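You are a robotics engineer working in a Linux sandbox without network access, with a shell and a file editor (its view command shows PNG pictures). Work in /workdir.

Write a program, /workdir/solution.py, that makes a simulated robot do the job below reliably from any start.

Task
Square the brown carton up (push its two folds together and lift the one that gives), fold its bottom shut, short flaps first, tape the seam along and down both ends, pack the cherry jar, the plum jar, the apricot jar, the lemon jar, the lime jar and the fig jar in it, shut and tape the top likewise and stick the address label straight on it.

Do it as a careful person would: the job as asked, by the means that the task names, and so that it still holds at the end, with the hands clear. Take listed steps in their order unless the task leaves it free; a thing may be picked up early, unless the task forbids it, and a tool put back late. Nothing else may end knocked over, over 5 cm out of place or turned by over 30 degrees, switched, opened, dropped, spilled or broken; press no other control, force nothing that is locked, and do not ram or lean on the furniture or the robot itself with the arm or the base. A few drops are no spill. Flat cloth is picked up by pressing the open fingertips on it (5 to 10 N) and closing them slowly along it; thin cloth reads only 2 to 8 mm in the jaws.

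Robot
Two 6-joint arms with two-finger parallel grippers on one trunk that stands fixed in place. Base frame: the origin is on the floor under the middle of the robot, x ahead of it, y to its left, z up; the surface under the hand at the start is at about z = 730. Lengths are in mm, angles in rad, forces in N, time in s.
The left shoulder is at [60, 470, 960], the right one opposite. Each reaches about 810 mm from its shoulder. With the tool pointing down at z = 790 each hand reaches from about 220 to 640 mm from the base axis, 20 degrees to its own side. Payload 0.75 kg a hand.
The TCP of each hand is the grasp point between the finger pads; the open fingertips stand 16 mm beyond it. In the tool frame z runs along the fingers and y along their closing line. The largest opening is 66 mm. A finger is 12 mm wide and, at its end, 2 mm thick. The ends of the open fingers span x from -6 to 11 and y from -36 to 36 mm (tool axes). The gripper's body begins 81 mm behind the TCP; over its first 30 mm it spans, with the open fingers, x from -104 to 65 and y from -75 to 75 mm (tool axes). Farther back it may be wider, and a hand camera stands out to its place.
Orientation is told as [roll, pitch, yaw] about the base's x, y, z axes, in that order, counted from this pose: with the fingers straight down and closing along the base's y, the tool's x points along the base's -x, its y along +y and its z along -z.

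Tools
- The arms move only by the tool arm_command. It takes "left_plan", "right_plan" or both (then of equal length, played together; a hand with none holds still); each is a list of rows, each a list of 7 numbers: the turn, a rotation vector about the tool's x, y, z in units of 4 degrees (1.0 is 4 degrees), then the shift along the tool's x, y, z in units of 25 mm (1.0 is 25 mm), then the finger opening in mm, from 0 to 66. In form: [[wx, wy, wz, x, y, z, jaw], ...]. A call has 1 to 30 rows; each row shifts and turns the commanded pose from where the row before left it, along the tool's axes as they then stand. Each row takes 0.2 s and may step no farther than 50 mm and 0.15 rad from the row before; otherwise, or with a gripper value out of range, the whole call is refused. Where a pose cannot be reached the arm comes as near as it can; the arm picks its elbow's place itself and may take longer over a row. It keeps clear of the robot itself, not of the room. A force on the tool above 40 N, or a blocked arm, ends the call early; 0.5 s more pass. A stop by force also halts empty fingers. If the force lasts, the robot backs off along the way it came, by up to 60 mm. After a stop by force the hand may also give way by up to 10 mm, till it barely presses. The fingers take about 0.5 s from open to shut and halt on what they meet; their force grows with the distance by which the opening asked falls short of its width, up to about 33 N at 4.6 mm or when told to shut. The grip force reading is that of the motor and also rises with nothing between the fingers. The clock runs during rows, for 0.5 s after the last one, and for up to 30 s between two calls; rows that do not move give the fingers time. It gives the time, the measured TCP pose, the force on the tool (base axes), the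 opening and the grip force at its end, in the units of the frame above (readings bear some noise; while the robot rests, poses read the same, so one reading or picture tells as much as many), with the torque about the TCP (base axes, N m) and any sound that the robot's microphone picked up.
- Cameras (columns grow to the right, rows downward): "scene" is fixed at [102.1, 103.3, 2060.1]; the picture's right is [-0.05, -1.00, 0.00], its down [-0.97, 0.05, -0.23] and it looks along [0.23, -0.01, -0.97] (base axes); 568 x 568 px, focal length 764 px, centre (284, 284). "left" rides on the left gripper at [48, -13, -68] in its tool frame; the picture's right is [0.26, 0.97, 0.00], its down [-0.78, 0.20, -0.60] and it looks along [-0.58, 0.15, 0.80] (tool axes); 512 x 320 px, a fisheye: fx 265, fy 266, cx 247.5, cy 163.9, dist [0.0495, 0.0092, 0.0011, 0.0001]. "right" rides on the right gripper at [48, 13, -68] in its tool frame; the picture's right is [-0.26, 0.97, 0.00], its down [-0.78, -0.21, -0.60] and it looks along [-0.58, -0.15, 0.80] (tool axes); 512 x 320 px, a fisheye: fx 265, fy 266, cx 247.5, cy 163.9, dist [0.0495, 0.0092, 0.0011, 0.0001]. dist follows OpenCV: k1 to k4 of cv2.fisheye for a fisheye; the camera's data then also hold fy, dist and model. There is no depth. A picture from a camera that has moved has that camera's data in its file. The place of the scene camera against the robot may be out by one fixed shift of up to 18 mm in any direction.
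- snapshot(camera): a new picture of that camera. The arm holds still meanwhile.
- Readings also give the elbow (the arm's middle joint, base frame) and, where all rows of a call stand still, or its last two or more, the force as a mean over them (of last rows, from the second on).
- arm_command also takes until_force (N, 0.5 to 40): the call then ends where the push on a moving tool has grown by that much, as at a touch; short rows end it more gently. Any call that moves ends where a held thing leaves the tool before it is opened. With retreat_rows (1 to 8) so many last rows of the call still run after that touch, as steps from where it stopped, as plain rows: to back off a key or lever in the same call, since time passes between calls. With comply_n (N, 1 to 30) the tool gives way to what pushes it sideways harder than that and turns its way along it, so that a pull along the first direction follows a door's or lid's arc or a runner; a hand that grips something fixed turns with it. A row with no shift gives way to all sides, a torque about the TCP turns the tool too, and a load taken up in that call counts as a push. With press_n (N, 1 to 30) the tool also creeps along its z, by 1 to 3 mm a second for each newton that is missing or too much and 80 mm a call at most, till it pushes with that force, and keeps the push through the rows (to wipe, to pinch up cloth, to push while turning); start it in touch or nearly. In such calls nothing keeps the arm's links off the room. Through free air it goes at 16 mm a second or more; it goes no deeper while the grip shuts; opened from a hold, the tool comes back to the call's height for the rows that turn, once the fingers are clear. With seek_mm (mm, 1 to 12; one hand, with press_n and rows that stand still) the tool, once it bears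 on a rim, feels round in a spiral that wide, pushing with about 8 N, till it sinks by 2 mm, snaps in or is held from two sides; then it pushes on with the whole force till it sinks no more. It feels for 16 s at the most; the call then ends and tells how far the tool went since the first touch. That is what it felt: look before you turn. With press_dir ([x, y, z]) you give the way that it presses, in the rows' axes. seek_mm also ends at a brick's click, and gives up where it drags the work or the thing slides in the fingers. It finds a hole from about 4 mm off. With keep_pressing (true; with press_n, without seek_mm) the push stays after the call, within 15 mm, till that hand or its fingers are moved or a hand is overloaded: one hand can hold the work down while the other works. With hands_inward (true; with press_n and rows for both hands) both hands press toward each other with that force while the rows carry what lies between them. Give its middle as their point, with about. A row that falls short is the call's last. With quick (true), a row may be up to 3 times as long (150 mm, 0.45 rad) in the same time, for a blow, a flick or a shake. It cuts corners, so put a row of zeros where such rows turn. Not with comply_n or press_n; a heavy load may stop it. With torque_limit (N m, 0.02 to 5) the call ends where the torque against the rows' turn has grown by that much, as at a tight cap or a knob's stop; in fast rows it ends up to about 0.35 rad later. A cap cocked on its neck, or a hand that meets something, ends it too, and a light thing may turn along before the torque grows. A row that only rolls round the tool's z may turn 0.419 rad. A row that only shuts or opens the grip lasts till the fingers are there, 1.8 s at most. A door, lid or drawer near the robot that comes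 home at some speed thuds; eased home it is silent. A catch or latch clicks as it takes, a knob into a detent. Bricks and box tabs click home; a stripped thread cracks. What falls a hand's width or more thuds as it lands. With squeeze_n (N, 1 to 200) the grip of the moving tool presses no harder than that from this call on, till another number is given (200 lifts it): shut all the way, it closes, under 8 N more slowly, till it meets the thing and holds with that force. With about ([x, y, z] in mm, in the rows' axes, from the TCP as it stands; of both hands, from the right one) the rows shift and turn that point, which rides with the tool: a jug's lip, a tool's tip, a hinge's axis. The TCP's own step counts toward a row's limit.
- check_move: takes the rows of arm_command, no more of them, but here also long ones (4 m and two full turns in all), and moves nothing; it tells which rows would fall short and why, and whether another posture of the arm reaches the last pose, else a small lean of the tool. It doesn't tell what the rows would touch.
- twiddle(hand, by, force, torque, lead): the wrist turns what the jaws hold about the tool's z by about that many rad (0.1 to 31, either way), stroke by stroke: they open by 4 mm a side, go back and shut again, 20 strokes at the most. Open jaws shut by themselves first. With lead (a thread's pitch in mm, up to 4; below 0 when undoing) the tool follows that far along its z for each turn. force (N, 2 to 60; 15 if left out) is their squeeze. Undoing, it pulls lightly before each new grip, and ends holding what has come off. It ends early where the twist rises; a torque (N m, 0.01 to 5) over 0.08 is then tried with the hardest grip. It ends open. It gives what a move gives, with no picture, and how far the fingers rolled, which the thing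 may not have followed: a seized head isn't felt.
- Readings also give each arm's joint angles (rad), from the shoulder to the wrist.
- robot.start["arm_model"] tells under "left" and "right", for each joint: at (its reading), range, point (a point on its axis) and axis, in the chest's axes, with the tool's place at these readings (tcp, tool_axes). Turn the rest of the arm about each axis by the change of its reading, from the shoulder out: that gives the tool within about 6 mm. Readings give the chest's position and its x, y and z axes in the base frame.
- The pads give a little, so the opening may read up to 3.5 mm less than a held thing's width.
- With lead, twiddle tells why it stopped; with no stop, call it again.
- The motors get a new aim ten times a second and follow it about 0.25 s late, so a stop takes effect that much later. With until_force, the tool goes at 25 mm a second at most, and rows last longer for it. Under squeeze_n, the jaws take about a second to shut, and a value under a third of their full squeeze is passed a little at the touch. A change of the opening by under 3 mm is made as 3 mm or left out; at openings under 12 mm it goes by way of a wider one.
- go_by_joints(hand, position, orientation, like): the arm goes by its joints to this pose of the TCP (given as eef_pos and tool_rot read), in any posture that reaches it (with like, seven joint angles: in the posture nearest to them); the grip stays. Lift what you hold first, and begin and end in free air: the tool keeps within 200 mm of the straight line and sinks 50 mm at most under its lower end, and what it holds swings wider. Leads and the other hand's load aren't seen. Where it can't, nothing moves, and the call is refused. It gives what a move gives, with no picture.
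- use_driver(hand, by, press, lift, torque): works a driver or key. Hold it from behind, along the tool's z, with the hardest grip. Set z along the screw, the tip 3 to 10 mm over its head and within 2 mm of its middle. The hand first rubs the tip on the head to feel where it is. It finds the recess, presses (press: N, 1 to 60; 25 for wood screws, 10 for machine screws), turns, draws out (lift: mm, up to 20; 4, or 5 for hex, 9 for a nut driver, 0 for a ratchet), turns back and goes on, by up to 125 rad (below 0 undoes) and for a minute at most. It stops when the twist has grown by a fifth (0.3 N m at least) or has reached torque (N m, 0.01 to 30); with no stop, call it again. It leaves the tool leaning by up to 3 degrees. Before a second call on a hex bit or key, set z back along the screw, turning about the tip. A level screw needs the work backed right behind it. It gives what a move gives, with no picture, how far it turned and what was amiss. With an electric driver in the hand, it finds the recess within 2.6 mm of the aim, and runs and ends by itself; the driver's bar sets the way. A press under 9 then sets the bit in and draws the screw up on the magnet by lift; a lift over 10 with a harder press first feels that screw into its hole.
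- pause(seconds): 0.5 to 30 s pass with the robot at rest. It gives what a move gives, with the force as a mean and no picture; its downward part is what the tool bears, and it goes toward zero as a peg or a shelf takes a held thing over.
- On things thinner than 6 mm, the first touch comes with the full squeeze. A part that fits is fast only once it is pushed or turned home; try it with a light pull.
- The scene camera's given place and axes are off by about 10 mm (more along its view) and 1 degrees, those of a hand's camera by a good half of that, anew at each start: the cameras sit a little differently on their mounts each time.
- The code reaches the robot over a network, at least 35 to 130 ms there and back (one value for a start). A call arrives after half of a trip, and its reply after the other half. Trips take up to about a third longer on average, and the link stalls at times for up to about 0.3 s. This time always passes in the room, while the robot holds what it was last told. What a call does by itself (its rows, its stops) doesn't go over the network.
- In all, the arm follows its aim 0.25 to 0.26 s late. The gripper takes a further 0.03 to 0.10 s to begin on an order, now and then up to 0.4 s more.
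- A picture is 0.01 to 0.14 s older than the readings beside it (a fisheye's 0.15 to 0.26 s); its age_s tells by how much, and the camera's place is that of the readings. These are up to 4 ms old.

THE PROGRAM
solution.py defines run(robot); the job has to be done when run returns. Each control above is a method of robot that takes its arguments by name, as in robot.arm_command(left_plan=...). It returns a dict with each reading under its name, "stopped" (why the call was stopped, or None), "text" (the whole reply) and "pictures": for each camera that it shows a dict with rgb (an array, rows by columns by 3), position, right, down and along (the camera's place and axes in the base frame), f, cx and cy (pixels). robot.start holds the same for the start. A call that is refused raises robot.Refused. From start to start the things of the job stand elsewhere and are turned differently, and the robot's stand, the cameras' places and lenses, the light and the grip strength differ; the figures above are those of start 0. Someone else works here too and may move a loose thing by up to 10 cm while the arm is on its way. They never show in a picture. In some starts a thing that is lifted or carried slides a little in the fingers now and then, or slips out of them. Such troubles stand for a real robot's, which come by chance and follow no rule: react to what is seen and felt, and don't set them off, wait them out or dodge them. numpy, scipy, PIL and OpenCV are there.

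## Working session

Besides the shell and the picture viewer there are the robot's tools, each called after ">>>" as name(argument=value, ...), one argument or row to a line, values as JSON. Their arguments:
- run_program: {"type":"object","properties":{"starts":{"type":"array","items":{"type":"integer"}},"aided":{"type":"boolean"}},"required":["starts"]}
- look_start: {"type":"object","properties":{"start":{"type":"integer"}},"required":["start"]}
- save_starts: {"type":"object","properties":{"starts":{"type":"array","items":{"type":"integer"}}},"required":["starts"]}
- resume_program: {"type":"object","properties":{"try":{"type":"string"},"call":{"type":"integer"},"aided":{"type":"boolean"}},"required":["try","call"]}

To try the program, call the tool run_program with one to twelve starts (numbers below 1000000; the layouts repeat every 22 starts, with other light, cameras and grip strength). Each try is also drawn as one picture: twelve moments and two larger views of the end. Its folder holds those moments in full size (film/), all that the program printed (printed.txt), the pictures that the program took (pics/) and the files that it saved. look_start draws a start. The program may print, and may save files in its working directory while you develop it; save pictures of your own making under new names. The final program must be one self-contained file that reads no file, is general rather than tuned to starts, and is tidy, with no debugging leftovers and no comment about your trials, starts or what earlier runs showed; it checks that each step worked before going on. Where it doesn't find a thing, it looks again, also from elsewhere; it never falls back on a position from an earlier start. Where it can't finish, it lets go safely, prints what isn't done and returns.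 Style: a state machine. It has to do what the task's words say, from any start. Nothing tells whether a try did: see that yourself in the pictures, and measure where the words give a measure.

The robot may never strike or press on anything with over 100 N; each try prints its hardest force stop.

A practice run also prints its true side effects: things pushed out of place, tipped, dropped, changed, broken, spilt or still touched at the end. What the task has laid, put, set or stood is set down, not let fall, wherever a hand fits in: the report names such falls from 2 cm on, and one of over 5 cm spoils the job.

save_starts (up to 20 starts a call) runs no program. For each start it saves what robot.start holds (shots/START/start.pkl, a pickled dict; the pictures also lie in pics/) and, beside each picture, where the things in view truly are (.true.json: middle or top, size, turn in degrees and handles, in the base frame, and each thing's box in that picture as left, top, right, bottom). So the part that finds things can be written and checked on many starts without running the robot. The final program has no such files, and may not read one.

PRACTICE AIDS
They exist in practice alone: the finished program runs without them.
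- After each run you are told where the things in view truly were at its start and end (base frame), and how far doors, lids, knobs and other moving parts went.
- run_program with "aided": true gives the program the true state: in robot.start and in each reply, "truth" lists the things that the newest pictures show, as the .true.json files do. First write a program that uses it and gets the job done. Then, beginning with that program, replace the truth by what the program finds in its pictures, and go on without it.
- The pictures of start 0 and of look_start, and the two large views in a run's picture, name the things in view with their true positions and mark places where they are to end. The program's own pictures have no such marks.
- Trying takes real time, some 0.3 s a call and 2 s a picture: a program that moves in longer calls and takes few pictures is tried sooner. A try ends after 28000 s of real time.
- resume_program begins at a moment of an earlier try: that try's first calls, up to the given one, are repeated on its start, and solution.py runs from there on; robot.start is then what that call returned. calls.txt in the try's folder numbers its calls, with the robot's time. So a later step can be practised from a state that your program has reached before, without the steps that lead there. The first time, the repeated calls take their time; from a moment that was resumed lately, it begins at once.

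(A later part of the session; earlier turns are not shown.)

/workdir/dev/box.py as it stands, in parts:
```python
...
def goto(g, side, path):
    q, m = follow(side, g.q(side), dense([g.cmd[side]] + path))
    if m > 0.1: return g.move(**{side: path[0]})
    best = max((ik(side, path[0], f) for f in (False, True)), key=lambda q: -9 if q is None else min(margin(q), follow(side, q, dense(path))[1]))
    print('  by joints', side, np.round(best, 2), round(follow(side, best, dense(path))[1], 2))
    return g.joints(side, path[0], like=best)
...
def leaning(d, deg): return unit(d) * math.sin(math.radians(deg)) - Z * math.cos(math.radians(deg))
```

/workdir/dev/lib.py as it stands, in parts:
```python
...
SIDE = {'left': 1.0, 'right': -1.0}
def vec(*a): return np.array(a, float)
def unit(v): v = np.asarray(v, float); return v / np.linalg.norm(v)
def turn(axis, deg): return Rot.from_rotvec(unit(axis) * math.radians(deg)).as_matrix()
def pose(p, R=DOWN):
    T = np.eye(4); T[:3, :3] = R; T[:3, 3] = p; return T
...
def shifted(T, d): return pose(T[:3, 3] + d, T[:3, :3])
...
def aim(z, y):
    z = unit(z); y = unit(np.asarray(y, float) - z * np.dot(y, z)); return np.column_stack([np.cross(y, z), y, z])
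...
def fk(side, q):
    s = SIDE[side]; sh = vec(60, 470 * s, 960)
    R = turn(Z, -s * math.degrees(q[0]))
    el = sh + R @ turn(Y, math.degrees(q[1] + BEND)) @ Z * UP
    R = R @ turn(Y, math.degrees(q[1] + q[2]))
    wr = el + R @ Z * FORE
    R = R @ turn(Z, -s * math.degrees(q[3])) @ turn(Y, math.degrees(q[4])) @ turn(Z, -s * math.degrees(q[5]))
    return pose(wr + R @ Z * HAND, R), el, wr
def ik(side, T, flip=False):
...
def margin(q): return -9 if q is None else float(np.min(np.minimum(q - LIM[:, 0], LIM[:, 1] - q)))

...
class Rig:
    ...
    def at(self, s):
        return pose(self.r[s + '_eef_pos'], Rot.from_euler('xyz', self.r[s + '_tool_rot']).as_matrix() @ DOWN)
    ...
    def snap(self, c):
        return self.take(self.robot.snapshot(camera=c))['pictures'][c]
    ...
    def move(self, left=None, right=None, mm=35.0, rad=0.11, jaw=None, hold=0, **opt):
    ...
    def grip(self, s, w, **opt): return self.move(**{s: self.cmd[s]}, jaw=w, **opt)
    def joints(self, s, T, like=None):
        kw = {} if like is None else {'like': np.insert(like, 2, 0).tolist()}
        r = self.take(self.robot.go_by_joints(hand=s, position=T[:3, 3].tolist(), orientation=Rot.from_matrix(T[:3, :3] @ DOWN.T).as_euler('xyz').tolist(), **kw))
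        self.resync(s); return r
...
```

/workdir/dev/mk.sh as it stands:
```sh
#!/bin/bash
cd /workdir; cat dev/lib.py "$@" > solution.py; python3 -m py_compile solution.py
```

View /workdir/v/a.png

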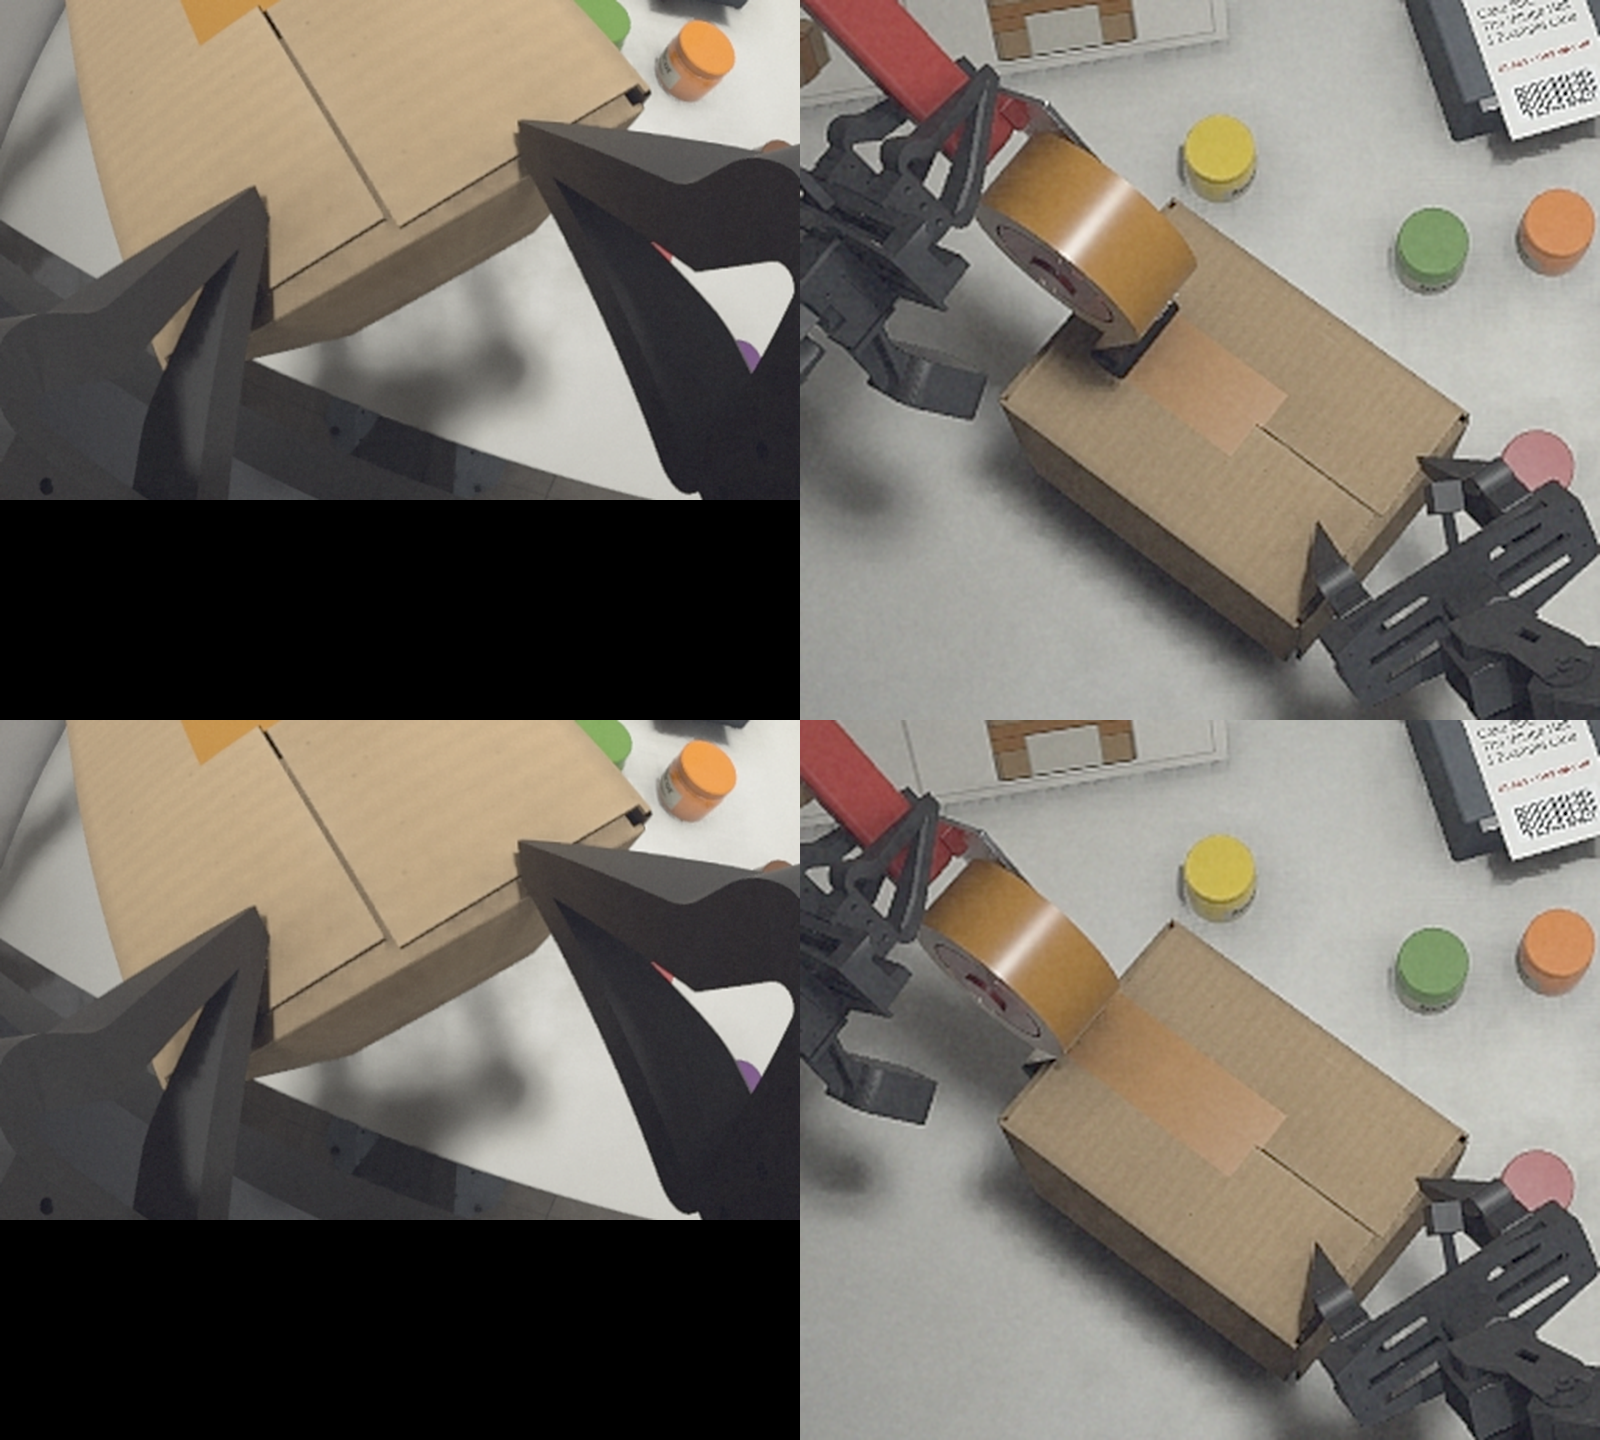

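```bash
cd /workdir; grep -c rip runs/036_start0/printed.txt runs/037_start0/printed.txt
cat > dev/e26.py <<'EOF'
def run(robot):
    g = Rig(robot); g.move(left=pose([250, 330, 1050]), right=pose([250, -330, 1050])); g.snap('scene')
    jars = {k: t for k, t in g.truth.items() if k.endswith('jar')}; out = []
    rng = np.random.default_rng(1)
    for s in SIDE:
        k = min(jars, key=lambda k: abs(np.linalg.norm(vec(*jars[k]['centre'][:2]) - vec(60, 470 * SIDE[s])) - 400)); p = vec(*jars.pop(k)['centre'])
        d = unit((p - vec(60, 470 * SIDE[s], 0)) * [1, 1, 0]); R = aim(leaning(d, 25), np.cross(Z, d))
        T = pose(p + 8 * Z, R)
        goto(g, s, [shifted(T, 100 * Z), T]); g.move(**{s: T}, mm=20, hold=1); g.grip(s, 0, hold=3); g.move(**{s: shifted(T, 200 * Z)}); g.snap(s)
        print(s, k, p, g.r[s + '_finger_gap'])
        n = 0
        while n < 22:
            z = leaning(turn(Z, rng.uniform(-180, 180)) @ X, rng.uniform(0, 70))
            P = pose([rng.uniform(280, 480), SIDE[s] * rng.uniform(-80, 250), rng.uniform(900, 1020)], aim(z, np.cross(Z, X)) @ turn(Z, rng.uniform(-170, 170)))
            q = [ik(s, P, f) for f in (0, 1)]; q = [x for x in q if margin(x) > 0.2 and fk(s, x)[1][1] < 500]
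            if not q: continue
            try: g.joints(s, P, like=q[rng.integers(len(q))])
            except robot.Refused: continue
            n += 1
            if k not in g.truth: g.snap(s)
            if k in g.truth: out.append((s, g.q(s), g.at(s), g.truth[k], g.r[s + '_force']))
        g.joints(s, pose([250, 330 * SIDE[s], 1050]))
    pickle.dump((out, robot.start['arm_model']), open('cal.pkl', 'wb')); print(len(out), out[0][3])
EOF
sh dev/mk.sh dev/box.py dev/e26.py
```

```text
runs/036_start0/printed.txt:0
runs/037_start0/printed.txt:0
```

>>> run_program(
  starts=[0,2,5],
  aided=true,
)

```text
start 0: the program ran to its end; ended at 124 s after 80 calls; force stops 0; side effects: pc cherry is still touched; pc plum is still touched; picture: runs/039_start0/film.png
truly, at the start (base frame, mm): cherry jar middle [352.0, -91.0, 753.0], turned 42.0 degrees; brown carton inside top [357.0, 255.0, 808.0], turned -90.0 degrees; plum jar middle [296.0, -181.0, 753.0], turned 144.0 degrees; apricot jar middle [512.0, -121.0, 753.0], turned -179.0 degrees; lemon jar middle [577.0, 97.0, 753.0], turned -28.0 degrees; lime jar middle [504.0, -38.0, 753.0], turned -81.0 degrees; fig jar middle [438.0, -191.0, 753.0], turned 176.0 degrees; address label middle [624.0, -114.0, 805.0], turned -76.0 degrees; brown carton back wall middle [406.0, 105.0, 741.0], turned to 178.0 degrees (shut 90.0, open 0.0); brown carton back bottom flap middle [312.0, 105.0, 741.0], turned to 0.0 degrees (shut 90.0, open 0.0); brown carton right wall middle [406.0, 75.0, 734.0], turned to 2.0 degrees (shut 90.0, open 0.0); brown carton right bottom flap middle [316.0, 75.0, 734.0], turned to -0.0 degrees (shut 90.0, open 0.0); brown carton back top flap middle [500.0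, 105.0, 741.0], turned to 0.0 degrees (shut 90.0, open 0.0); brown carton left wall middle [407.0, 285.0, 738.0], turned to 2.0 degrees (shut 90.0, open 0.0); brown carton front bottom flap middle [313.0, 255.0, 732.0], turned to 0.0 degrees (shut 90.0, open 0.0); brown carton left bottom flap middle [317.0, 285.0, 738.0], turned to 0.0 degrees (shut 90.0, open 0.0)
truly, at the end (base frame, mm): cherry jar middle [251.0, 329.0, 1032.0], turned 93.0 degrees; brown carton inside top [357.0, 255.0, 808.0], turned -90.0 degrees; plum jar middle [245.0, -324.0, 1039.0], turned 98.0 degrees; apricot jar middle [512.0, -121.0, 753.0], turned -179.0 degrees; lemon jar middle [577.0, 97.0, 753.0], turned -28.0 degrees; lime jar middle [504.0, -38.0, 753.0], turned -81.0 degrees; fig jar middle [438.0, -191.0, 753.0], turned 176.0 degrees; address label middle [624.0, -114.0, 805.0], turned -76.0 degrees; growing cup middle [295.0, -335.0, 752.0], turned -90.0 degrees; chives name plate middle [280.0, -435.0, 754.0], turned -90.0 degrees; brown carton left bottom flap middle [317.0, 285.0, 738.0], turned to 0.0 degrees (shut 90.0, open 0.0); growing cup middle [385.0, -335.0, 752.0], turned -90.0 degrees; brown carton front bottom flap middle [313.0, 255.0, 732.0], turned to 0.0 degrees (shut 90.0, open 0.0); brown carton left wall middle [407.0, 285.0, 738.0], turned to 2.0 degrees (shut 90.0, open 0.0); thyme name plate middle [280.0, -510.0, 754.0], turned -90.0 degrees; label rack middle [280.0, -510.0, 738.0], turned -90.0 degrees
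truly, parts that move: brown carton back wall turns from 90 (shut) to 0 (open) degrees: 178 at the start, 178 to 178 on the way, 178 at the end; brown carton back bottom flap turns from 90 (shut) to 0 (open) degrees: 0 at the start, 0 to 0 on the way, 0 at the end; brown carton right wall turns from 90 (shut) to 0 (open) degrees: 2 at the start, 2 to 2 on the way, 2 at the end; brown carton right bottom flap turns from 90 (shut) to 0 (open) degrees: -0 at the start, -0 to -0 on the way, -0 at the end; brown carton back top flap turns from 90 (shut) to 0 (open) degrees: 0 at the start, 0 to 0 on the way, 0 at the end; brown carton left wall turns from 90 (shut) to 0 (open) degrees: 2 at the start, 2 to 2 on the way, 2 at the end; brown carton front bottom flap turns from 90 (shut) to 0 (open) degrees: 0 at the start, 0 to 0 on the way, 0 at the end; brown carton left bottom flap turns from 90 (shut) to 0 (open) degrees: 0 at the start, 0 to 0 on the way, 0 at the end
left cherry jar [352. -91. 753.] 47.2
right plum jar [ 296. -181.  753.] 46.4
44 {'name': 'cherry jar', 'centre': [313.0, 237.0, 923.0], 'size': [48.0, 48.0, 46.0], 'yaw': 120.0, 'tilt': 43, 'foot_top_z': [883.0, 963.0]}

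start 2: the program ran to its end; ended at 118 s after 80 calls; force stops 0; side effects: pc apricot is still touched; pc lemon is still touched; picture: runs/039_start2/film.png
truly, at the start (base frame, mm): cherry jar middle [335.0, -103.0, 753.0], turned 49.0 degrees; brown carton inside top [330.0, 270.0, 808.0], turned -90.0 degrees; plum jar middle [287.0, -218.0, 753.0], turned 89.0 degrees; apricot jar middle [558.0, 114.0, 753.0], turned 116.0 degrees; lemon jar middle [389.0, -187.0, 753.0], turned 42.0 degrees; lime jar middle [520.0, -44.0, 753.0], turned -99.0 degrees; fig jar middle [485.0, -200.0, 753.0], turned 46.0 degrees; address label middle [610.0, -110.0, 805.0], turned -90.0 degrees; brown carton back bottom flap middle [286.0, 120.0, 741.0], turned to 0.0 degrees (shut 90.0, open 0.0); brown carton back wall middle [380.0, 120.0, 741.0], turned to 178.0 degrees (shut 90.0, open 0.0); brown carton right bottom flap middle [290.0, 90.0, 734.0], turned to -0.0 degrees (shut 90.0, open 0.0); brown carton right wall middle [380.0, 90.0, 734.0], turned to 2.0 degrees (shut 90.0, open 0.0); brown carton front bottom flap middle [286.0, 270.0, 732.0], turned to 0.0 degrees (shut 90.0, open 0.0); growing cup middle [295.0, -335.0, 752.0], turned -90.0 degrees; brown carton left bottom flap middle [290.0, 300.0, 738.0], turned to 0.0 degrees (shut 90.0, open 0.0); growing cup middle [385.0, -335.0, 752.0], turned -90.0 degrees
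truly, at the end (base frame, mm): cherry jar middle [335.0, -103.0, 753.0], turned 49.0 degrees; brown carton inside top [330.0, 270.0, 808.0], turned -90.0 degrees; plum jar middle [287.0, -218.0, 753.0], turned 89.0 degrees; apricot jar middle [248.0, 325.0, 1036.0], turned 143.0 degrees; lemon jar middle [251.0, -329.0, 1038.0], turned -7.0 degrees; lime jar middle [520.0, -44.0, 753.0], turned -99.0 degrees; fig jar middle [485.0, -200.0, 753.0], turned 46.0 degrees; address label middle [610.0, -110.0, 805.0], turned -90.0 degrees; growing cup middle [295.0, -335.0, 752.0], turned -90.0 degrees; brown carton left bottom flap middle [290.0, 300.0, 738.0], turned to 0.0 degrees (shut 90.0, open 0.0); chives name plate middle [280.0, -435.0, 754.0], turned -90.0 degrees; growing cup middle [385.0, -335.0, 752.0], turned -90.0 degrees; brown carton front bottom flap middle [286.0, 270.0, 732.0], turned to 0.0 degrees (shut 90.0, open 0.0); brown carton left wall middle [380.0, 300.0, 738.0], turned to 2.0 degrees (shut 90.0, open 0.0); thyme name plate middle [280.0, -510.0, 754.0], turned -90.0 degrees; label rack middle [280.0, -510.0, 738.0], turned -90.0 degrees
truly, parts that move: brown carton back bottom flap turns from 90 (shut) to 0 (open) degrees: 0 at the start, 0 to 0 on the way, 0 at the end; brown carton back wall turns from 90 (shut) to 0 (open) degrees: 178 at the start, 178 to 178 on the way, 178 at the end; brown carton right bottom flap turns from 90 (shut) to 0 (open) degrees: -0 at the start, -0 to -0 on the way, -0 at the end; brown carton right wall turns from 90 (shut) to 0 (open) degrees: 2 at the start, 2 to 2 on the way, 2 at the end; brown carton front bottom flap turns from 90 (shut) to 0 (open) degrees: 0 at the start, 0 to 0 on the way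, 0 at the end; brown carton left bottom flap turns from 90 (shut) to 0 (open) degrees: 0 at the start, 0 to 0 on the way, 0 at the end; brown carton left wall turns from 90 (shut) to 0 (open) degrees: 2 at the start, 2 to 2 on the way, 2 at the end; brown carton back top flap turns from 90 (shut) to 0 (open) degrees: 0 at the start, 0 to 0 on the way, 0 at the end
left apricot jar [558. 114. 753.] 46.8
right lemon jar [ 389. -187.  753.] 47.0
44 {'name': 'apricot jar', 'centre': [316.0, 259.0, 919.0], 'size': [48.0, 48.0, 46.0], 'yaw': 174.0, 'tilt': 39, 'foot_top_z': [885.0, 953.0]}

start 5: the program ran to its end; ended at 130 s after 69 calls; force stops 0; side effects: pc fig is still touched; picture: runs/039_start5/film.png
truly, at the start (base frame, mm): cherry jar middle [510.0, -243.0, 753.0], turned 130.0 degrees; brown carton inside top [364.0, 241.0, 808.0], turned -80.0 degrees; plum jar middle [281.0, -6.0, 753.0], turned 16.0 degrees; apricot jar middle [359.0, -101.0, 753.0], turned -83.0 degrees; lemon jar middle [526.0, -153.0, 753.0], turned -93.0 degrees; lime jar middle [482.0, -50.0, 753.0], turned -115.0 degrees; fig jar middle [296.0, -190.0, 753.0], turned -169.0 degrees; address label middle [622.0, -117.0, 805.0], turned -110.0 degrees; brown carton back wall middle [439.0, 102.0, 741.0], turned to 178.0 degrees (shut 90.0, open 0.0); brown carton back bottom flap middle [347.0, 85.0, 741.0], turned to 0.0 degrees (shut 90.0, open 0.0); brown carton front bottom flap middle [320.0, 233.0, 732.0], turned to 0.0 degrees (shut 90.0, open 0.0); brown carton left wall middle [407.0, 279.0, 738.0], turned to 2.0 degrees (shut 90.0, open 0.0); brown carton left bottom flap middle [318.0, 263.0, 738.0], turned to 0.0 degrees (shut 90.0,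 open 0.0); brown carton back top flap middle [532.0, 119.0, 741.0], turned to 0.0 degrees (shut 90.0, open 0.0); brown carton front top flap middle [505.0, 267.0, 732.0], turned to 0.0 degrees (shut 90.0, open 0.0); brown carton left top flap middle [495.0, 296.0, 738.0], turned to 0.0 degrees (shut 90.0, open 0.0)
truly, at the end (base frame, mm): brown carton middle [411.0, 250.0, 732.0], turned -79.0 degrees; cherry jar middle [510.0, -243.0, 753.0], turned 130.0 degrees; brown carton inside top [363.0, 240.0, 808.0], turned -79.0 degrees; plum jar middle [263.0, 52.0, 753.0], turned 12.0 degrees; apricot jar middle [359.0, -101.0, 753.0], turned -83.0 degrees; lemon jar middle [526.0, -153.0, 753.0], turned -93.0 degrees; lime jar middle [482.0, -50.0, 753.0], turned -115.0 degrees; fig jar middle [251.0, -331.0, 1029.0], turned 144.0 degrees; address label middle [622.0, -117.0, 805.0], turned -110.0 degrees; growing cup middle [295.0, -335.0, 752.0], turned -90.0 degrees; chives name plate middle [280.0, -435.0, 754.0], turned -90.0 degrees; growing cup middle [385.0, -335.0, 752.0], turned -90.0 degrees; brown carton left bottom flap middle [317.0, 262.0, 738.0], turned to 0.0 degrees (shut 90.0, open 0.0); brown carton front bottom flap middle [319.0, 232.0, 732.0], turned to 0.0 degrees (shut 90.0, open 0.0); thyme name plate middle [280.0, -510.0, 754.0], turned -90.0 degrees; brown carton left wall middle [405.0, 280.0, 738.0], turned to 2.0 degrees (shut 90.0, open 0.0)
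truly, parts that move: brown carton back wall turns from 90 (shut) to 0 (open) degrees: 178 at the start, 178 to 178 on the way, 178 at the end; brown carton back bottom flap turns from 90 (shut) to 0 (open) degrees: 0 at the start, 0 to 0.2 on the way, 0.2 at the end; brown carton front bottom flap turns from 90 (shut) to 0 (open) degrees: 0 at the start, 0 to 0 on the way, 0 at the end; brown carton left wall turns from 90 (shut) to 0 (open) degrees: 2 at the start, 2 to 2 on the way, 2 at the end; brown carton left bottom flap turns from 90 (shut) to 0 (open) degrees: 0 at the start, 0 to 0 on the way, 0 at the end; brown carton back top flap turns from 90 (shut) to 0 (open) degrees: 0 at the start, 0 to 0 on the way, 0 at the end; brown carton front top flap turns from 90 (shut) to 0 (open) degrees: 0 at the start, 0 to 0 on the way, 0 at the end; brown carton left top flap turns from 90 (shut) to 0 (open) degrees: 0 at the start, 0 to 0 on the way, 0 at the end
left plum jar [281.  -6. 753.] 0.0
right fig jar [ 296. -190.  753.] 46.8
44 {'name': 'plum jar', 'centre': [263.0, 52.0, 753.0], 'size': [48.0, 48.0, 46.0], 'yaw': 12.0, 'tilt': 0, 'foot_top_z': [730.0, 776.0]}
```

```bash
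cd /workdir; ls; ls dev; cat dev/lib.py
```

```text
__pycache__
dev
pics
runs
shots
solution.py
start0
v
box.py
crop.py
e1.py
e10.py
e11.py
e12.py
e13.py
e14.py
e15.py
e16.py
e17.py
e18.py
e19.py
e2.py
e20.py
e21.py
e22.py
e23.py
e24.py
e25.py
e26.py
e3.py
e4.py
e5.py
e6.py
e7.py
e8.py
e9.py
fric.py
gun.py
lib.py
mk.sh
sheet.py
tools.py
import math, time, pickle
import numpy as np, cv2
from scipy.spatial.transform import Rotation as Rot

TABLE = 730.0
DOWN = np.diag([-1.0, 1.0, -1.0])
X, Y, Z = np.eye(3)
SIDE = {'left': 1.0, 'right': -1.0}
def vec(*a): return np.array(a, float)
def unit(v): v = np.asarray(v, float); return v / np.linalg.norm(v)
def turn(axis, deg): return Rot.from_rotvec(unit(axis) * math.radians(deg)).as_matrix()
def pose(p, R=DOWN):
    T = np.eye(4); T[:3, :3] = R; T[:3, 3] = p; return T
def inv(T): return pose(-T[:3, :3].T @ T[:3, 3], T[:3, :3].T)
def apply(T, p): return np.asarray(p, float) @ T[:3, :3].T + T[:3, 3]
def shifted(T, d): return pose(T[:3, 3] + d, T[:3, :3])
def about(p, axis, deg):
    R = turn(axis, deg); return pose(np.asarray(p) - R @ p, R)
def aim(z, y):
    z = unit(z); y = unit(np.asarray(y, float) - z * np.dot(y, z)); return np.column_stack([np.cross(y, z), y, z])
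def rotvec(R): return Rot.from_matrix(R).as_rotvec()
def blend(A, B, t):
    return pose(A[:3, 3] + t * (B[:3, 3] - A[:3, 3]), A[:3, :3] @ Rot.from_rotvec(t * rotvec(A[:3, :3].T @ B[:3, :3])).as_matrix())
def gap(A, B): return np.linalg.norm(A[:3, 3] - B[:3, 3]), np.linalg.norm(rotvec(A[:3, :3].T @ B[:3, :3]))

LIM = np.array([[-3.054, 3.054], [-1.815, 1.2217], [0.035, 3.1067], [-3.054, 3.054], [-1.8326, 2.199], [-3.054, 3.054]])
UP, FORE, HAND, BEND = 305.94, 300.0, 200.0, 0.1974
def fk(side, q):
    s = SIDE[side]; sh = vec(60, 470 * s, 960)
    R = turn(Z, -s * math.degrees(q[0]))
    el = sh + R @ turn(Y, math.degrees(q[1] + BEND)) @ Z * UP
    R = R @ turn(Y, math.degrees(q[1] + q[2]))
    wr = el + R @ Z * FORE
    R = R @ turn(Z, -s * math.degrees(q[3])) @ turn(Y, math.degrees(q[4])) @ turn(Z, -s * math.degrees(q[5]))
    return pose(wr + R @ Z * HAND, R), el, wr
def ik(side, T, flip=False):
    s = SIDE[side]; w = T[:3, 3] - HAND * T[:3, 2] - vec(60, 470 * s, 960)
    d = np.linalg.norm(w)
    if d > UP + FORE - 0.01: return None
    az = math.atan2(w[1], w[0])
    a = math.atan2(math.hypot(w[0], w[1]), w[2]) - math.acos((UP ** 2 + d ** 2 - FORE ** 2) / (2 * UP * d))
    e = math.pi - math.acos((UP ** 2 + FORE ** 2 - d ** 2) / (2 * UP * FORE))
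    M = (turn(Z, math.degrees(az)) @ turn(Y, math.degrees(a + e))).T @ T[:3, :3]
    k = -1.0 if flip else 1.0
    return np.array([-s * az, a - BEND, e + BEND, -s * math.atan2(k * M[1, 2], k * M[0, 2]), k * math.acos(np.clip(M[2, 2], -1, 1)), -s * math.atan2(k * M[2, 1], -k * M[2, 0])])
def margin(q): return -9 if q is None else float(np.min(np.minimum(q - LIM[:, 0], LIM[:, 1] - q)))

def follow(side, q, path):
    worst = 9.0
    for T in path:
        best = None
        for flip in (False, True):
            c = ik(side, T, flip)
            if c is None: return None, -9
            c[[3, 5]] += 2 * math.pi * np.round((q[[3, 5]] - c[[3, 5]]) / (2 * math.pi))
            if best is None or np.abs(c - q).sum() < np.abs(best - q).sum(): best = c
        q = best; worst = min(worst, margin(q), (530 - fk(side, q)[1][1]) / 100)
        if worst < 0: break
    return q, worst

CAM = {'left': pose([48, -13, -68], np.column_stack([unit([0.26, 0.97, 0]), unit([-0.78, 0.2, -0.6]), unit([-0.58, 0.15, 0.8])])),
       'right': pose([48, 13, -68], np.column_stack([unit([-0.26, 0.97, 0]), unit([-0.78, -0.21, -0.6]), unit([-0.58, -0.15, 0.8])]))}
for _T in CAM.values(): _T[:3, :3] = Rot.from_matrix(_T[:3, :3]).as_matrix()
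def view_pose(side, target, direction, dist, right):
    z = unit(direction); x = unit(np.asarray(right, float) - z * np.dot(right, z))
    return pose(np.asarray(target) - dist * z, np.column_stack([x, np.cross(z, x), z])) @ inv(CAM[side])

PLAY = np.radians([0.22, 1.05, 0.52, 0.17, 0.26, 0.24]); SAG = np.radians([0, 0.3, 0.1, 0, 0, 0])
class Rig:
    def __init__(self, robot):
        self.robot = robot; self.r = robot.start; self.n = 0; self.warned = -1
        self.cmd = {}; self.sent = {}; self.way = {}; self.want = {}; self.sag = {s: SAG.copy() for s in SIDE}
        for s in SIDE: self.resync(s)
        self.jaw = {s: (66.0 if self.r[s + '_finger_gap'] > 64 else 0.0 if self.r[s + '_finger_force'] > 5 else self.r[s + '_finger_gap']) for s in SIDE}
        self.truth = {}; self.take(robot.start)
        for s, T in globals().get('SENT', {}).items(): self.sent[s] = np.array(T)
    def resync(self, s, sent=None):
        self.cmd[s] = self.at(s); self.sent[s] = self.at(s) if sent is None else sent; self.way[s] = np.zeros(6); self.want[s] = self.q(s)
    def take(self, r):
        if 'time' in r: self.r = r
        if 'truth' in r: self.truth = {t['name'].replace('brown carton ', ''): t for t in r['truth']}
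        return r
    def at(self, s):
        return pose(self.r[s + '_eef_pos'], Rot.from_euler('xyz', self.r[s + '_tool_rot']).as_matrix() @ DOWN)
    def force(self, s): return np.array(self.r.get(s + '_mean force', self.r[s + '_force']))
    def q(self, s): return np.delete(self.r[s + '_joint angles'], 2)
    def snap(self, c):
        return self.take(self.robot.snapshot(camera=c))['pictures'][c]
    def steps(self, A, B, mm, rad):
        d, a = gap(A, B); return max(1, math.ceil(max(d / mm, a / rad) - 1e-6))
    def lead(self, s, T):
        q, m = follow(s, self.want[s], [T])
        if m < 0 and self.warned != self.n: self.warned = self.n; print('  !! path fails', s, round(m, 2), None if q is None else np.round(q, 2))
        if q is None: return T
        self.way[s] = np.clip(self.way[s] + (q - self.want[s]) / np.maximum(0.004, PLAY / 4), -1, 1); self.want[s] = q
        return T @ inv(fk(s, q)[0]) @ fk(s, q + PLAY * self.way[s] - self.sag[s])[0]
    def move(self, left=None, right=None, mm=35.0, rad=0.11, jaw=None, hold=0, **opt):
        goal = {s: ([g] if isinstance(g, np.ndarray) else list(g)) for s, g in (('left', left), ('right', right)) if g is not None}
        n = max(map(len, goal.values()))
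        for s, g in goal.items(): g += [g[-1]] * (n - len(g))
        for s in goal:
            if jaw is not None: self.jaw[s] = jaw.get(s, self.jaw[s]) if isinstance(jaw, dict) else jaw
        path = {s: [self.cmd[s]] for s in goal}
        for i in range(n):
            k = max(self.steps(path[s][-1], goal[s][i], mm, rad) for s in goal)
            for s in goal:
                A = path[s][-1]; path[s] += [blend(A, goal[s][i], (j + 1) / k) for j in range(k)]
        led = {s: [self.sent[s]] for s in goal}
        for i in range(1, len(path[next(iter(goal))])):
            nxt = {s: self.lead(s, path[s][i]) for s in goal}
            k = max(self.steps(led[s][-1], nxt[s], 49, 0.148) for s in goal)
            for s in goal:
                A = led[s][-1]; led[s] += [blend(A, nxt[s], (j + 1) / k) for j in range(k)]
        for s in goal: led[s] += [led[s][-1]] * hold; self.cmd[s] = path[s][-1]
        total = len(led[next(iter(goal))]) - 1
        for a in range(0, total, 30):
            plan = {}
            for s in goal:
                P = led[s][a:a + 31]; rows = []
                for A, B in zip(P, P[1:]):
                    D = inv(A) @ B
                    rows.append([*(np.degrees(rotvec(D[:3, :3])) / 4), *(D[:3, 3] / 25), self.jaw[s]])
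                plan[s + '_plan'] = np.round(rows, 5).tolist(); self.sent[s] = P[-1]
            r = self.take(self.robot.arm_command(**plan, **opt)); self.n += 1
            odd = [l for l in r['text'].split('\n') if not l.startswith(('left_', 'right_', 'chest', 'time', 'left joints allow', 'right joints allow', 'hardest press', 'stops so far'))]
            if odd: print('  note:', [o[:170] for o in odd])
            self.failed = bool(r['stopped'] or any('short' in l for l in odd))
            if self.failed:
                for s in goal: self.resync(s)
                break
        return r
    def grip(self, s, w, **opt): return self.move(**{s: self.cmd[s]}, jaw=w, **opt)
    def joints(self, s, T, like=None):
        kw = {} if like is None else {'like': np.insert(like, 2, 0).tolist()}
        r = self.take(self.robot.go_by_joints(hand=s, position=T[:3, 3].tolist(), orientation=Rot.from_matrix(T[:3, :3] @ DOWN.T).as_euler('xyz').tolist(), **kw))
        self.resync(s); return r
    def done(self): print('SENT =', {s: np.round(T, 5).tolist() for s, T in self.sent.items()}, file=open('sent.py', 'w'))
    def log(self, tag, sides='left right', parts=True):
        t = f"[{self.r['time']:.0f}] {tag}"
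        for s in sides.split():
            A = self.at(s)
            t += f" | {s[0].upper()} {np.round(A[:3,3]).astype(int).tolist()} e{np.round(A[:3,3]-self.cmd[s][:3,3]).astype(int).tolist()} {math.degrees(gap(A,self.cmd[s])[1]):.1f}d F{np.round(self.force(s)).astype(int).tolist()} g{self.r[s+'_finger_gap']:.0f}"
        if parts: t += '\n      ' + self.parts()
        print(t)
    def parts(self):
        o = []
        for k, v in self.truth.items():
            if 'now' in v: o.append(''.join(w[0] for w in k.replace('back', 'k').split()[:-1]) + f"={v['now']:.0f}")
            elif k in ('brown carton', 'inside', 'red tape gun'): o.append(f"{k.split()[-1]}{[int(x) for x in v.get('centre', v.get('top'))]}y{v['yaw']:.0f}t{v.get('tilt','')}")
        return ' '.join(sorted(o))
def tip(p, R, out=16.0): return pose(np.asarray(p, float) - out * R[:, 2], R)
class Picture:
    def __init__(self, d):
        self.rgb = np.asarray(d['rgb']); self.fish = d.get('model') == 'fisheye'
        self.T = pose(d['position'], Rot.from_matrix(np.column_stack([d['right'], d['down'], d['along']])).as_matrix())
        self.f = vec(d['f'], d.get('fy', d['f'])); self.c = vec(d['cx'], d['cy']); self.k = np.asarray(d.get('dist', [0] * 4), float)
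    def bend(self, th):
        t2 = th * th; k = self.k
        return th * (1 + t2 * (k[0] + t2 * (k[1] + t2 * (k[2] + t2 * k[3]))))
    def project(self, P, T=None):
        T = self.T if T is None else T
        q = (np.asarray(P, float) - T[:3, 3]) @ T[:3, :3]
        if not self.fish: return self.c + self.f * q[..., :2] / np.maximum(q[..., 2:], 1e-6)
        r = np.maximum(np.hypot(q[..., 0], q[..., 1]), 1e-9)
        return self.c + self.f * q[..., :2] * (self.bend(np.arctan2(r, q[..., 2])) / r)[..., None]
    def ray(self, uv):
        m = (np.asarray(uv, float) - self.c) / self.f
        if not self.fish: d = np.concatenate([m, np.ones(m.shape[:-1] + (1,))], -1)
        else:
            r = np.maximum(np.hypot(m[..., 0], m[..., 1]), 1e-9); th = r.copy()
            for _ in range(8): th = th * r / self.bend(th)
            d = np.concatenate([m * (np.sin(th) / r)[..., None], np.cos(th)[..., None]], -1)
        return (d / np.linalg.norm(d, axis=-1, keepdims=True)) @ self.T[:3, :3].T
    def on_level(self, uv, z):
        d = self.ray(uv); o = self.T[:3, 3]
        return o + d * ((z - o[2]) / d[..., 2])[..., None]
    def sample(self, P):
        uv = self.project(P).astype(np.float32)
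        return cv2.remap(self.rgb, uv[..., 0], uv[..., 1], cv2.INTER_LINEAR)
```

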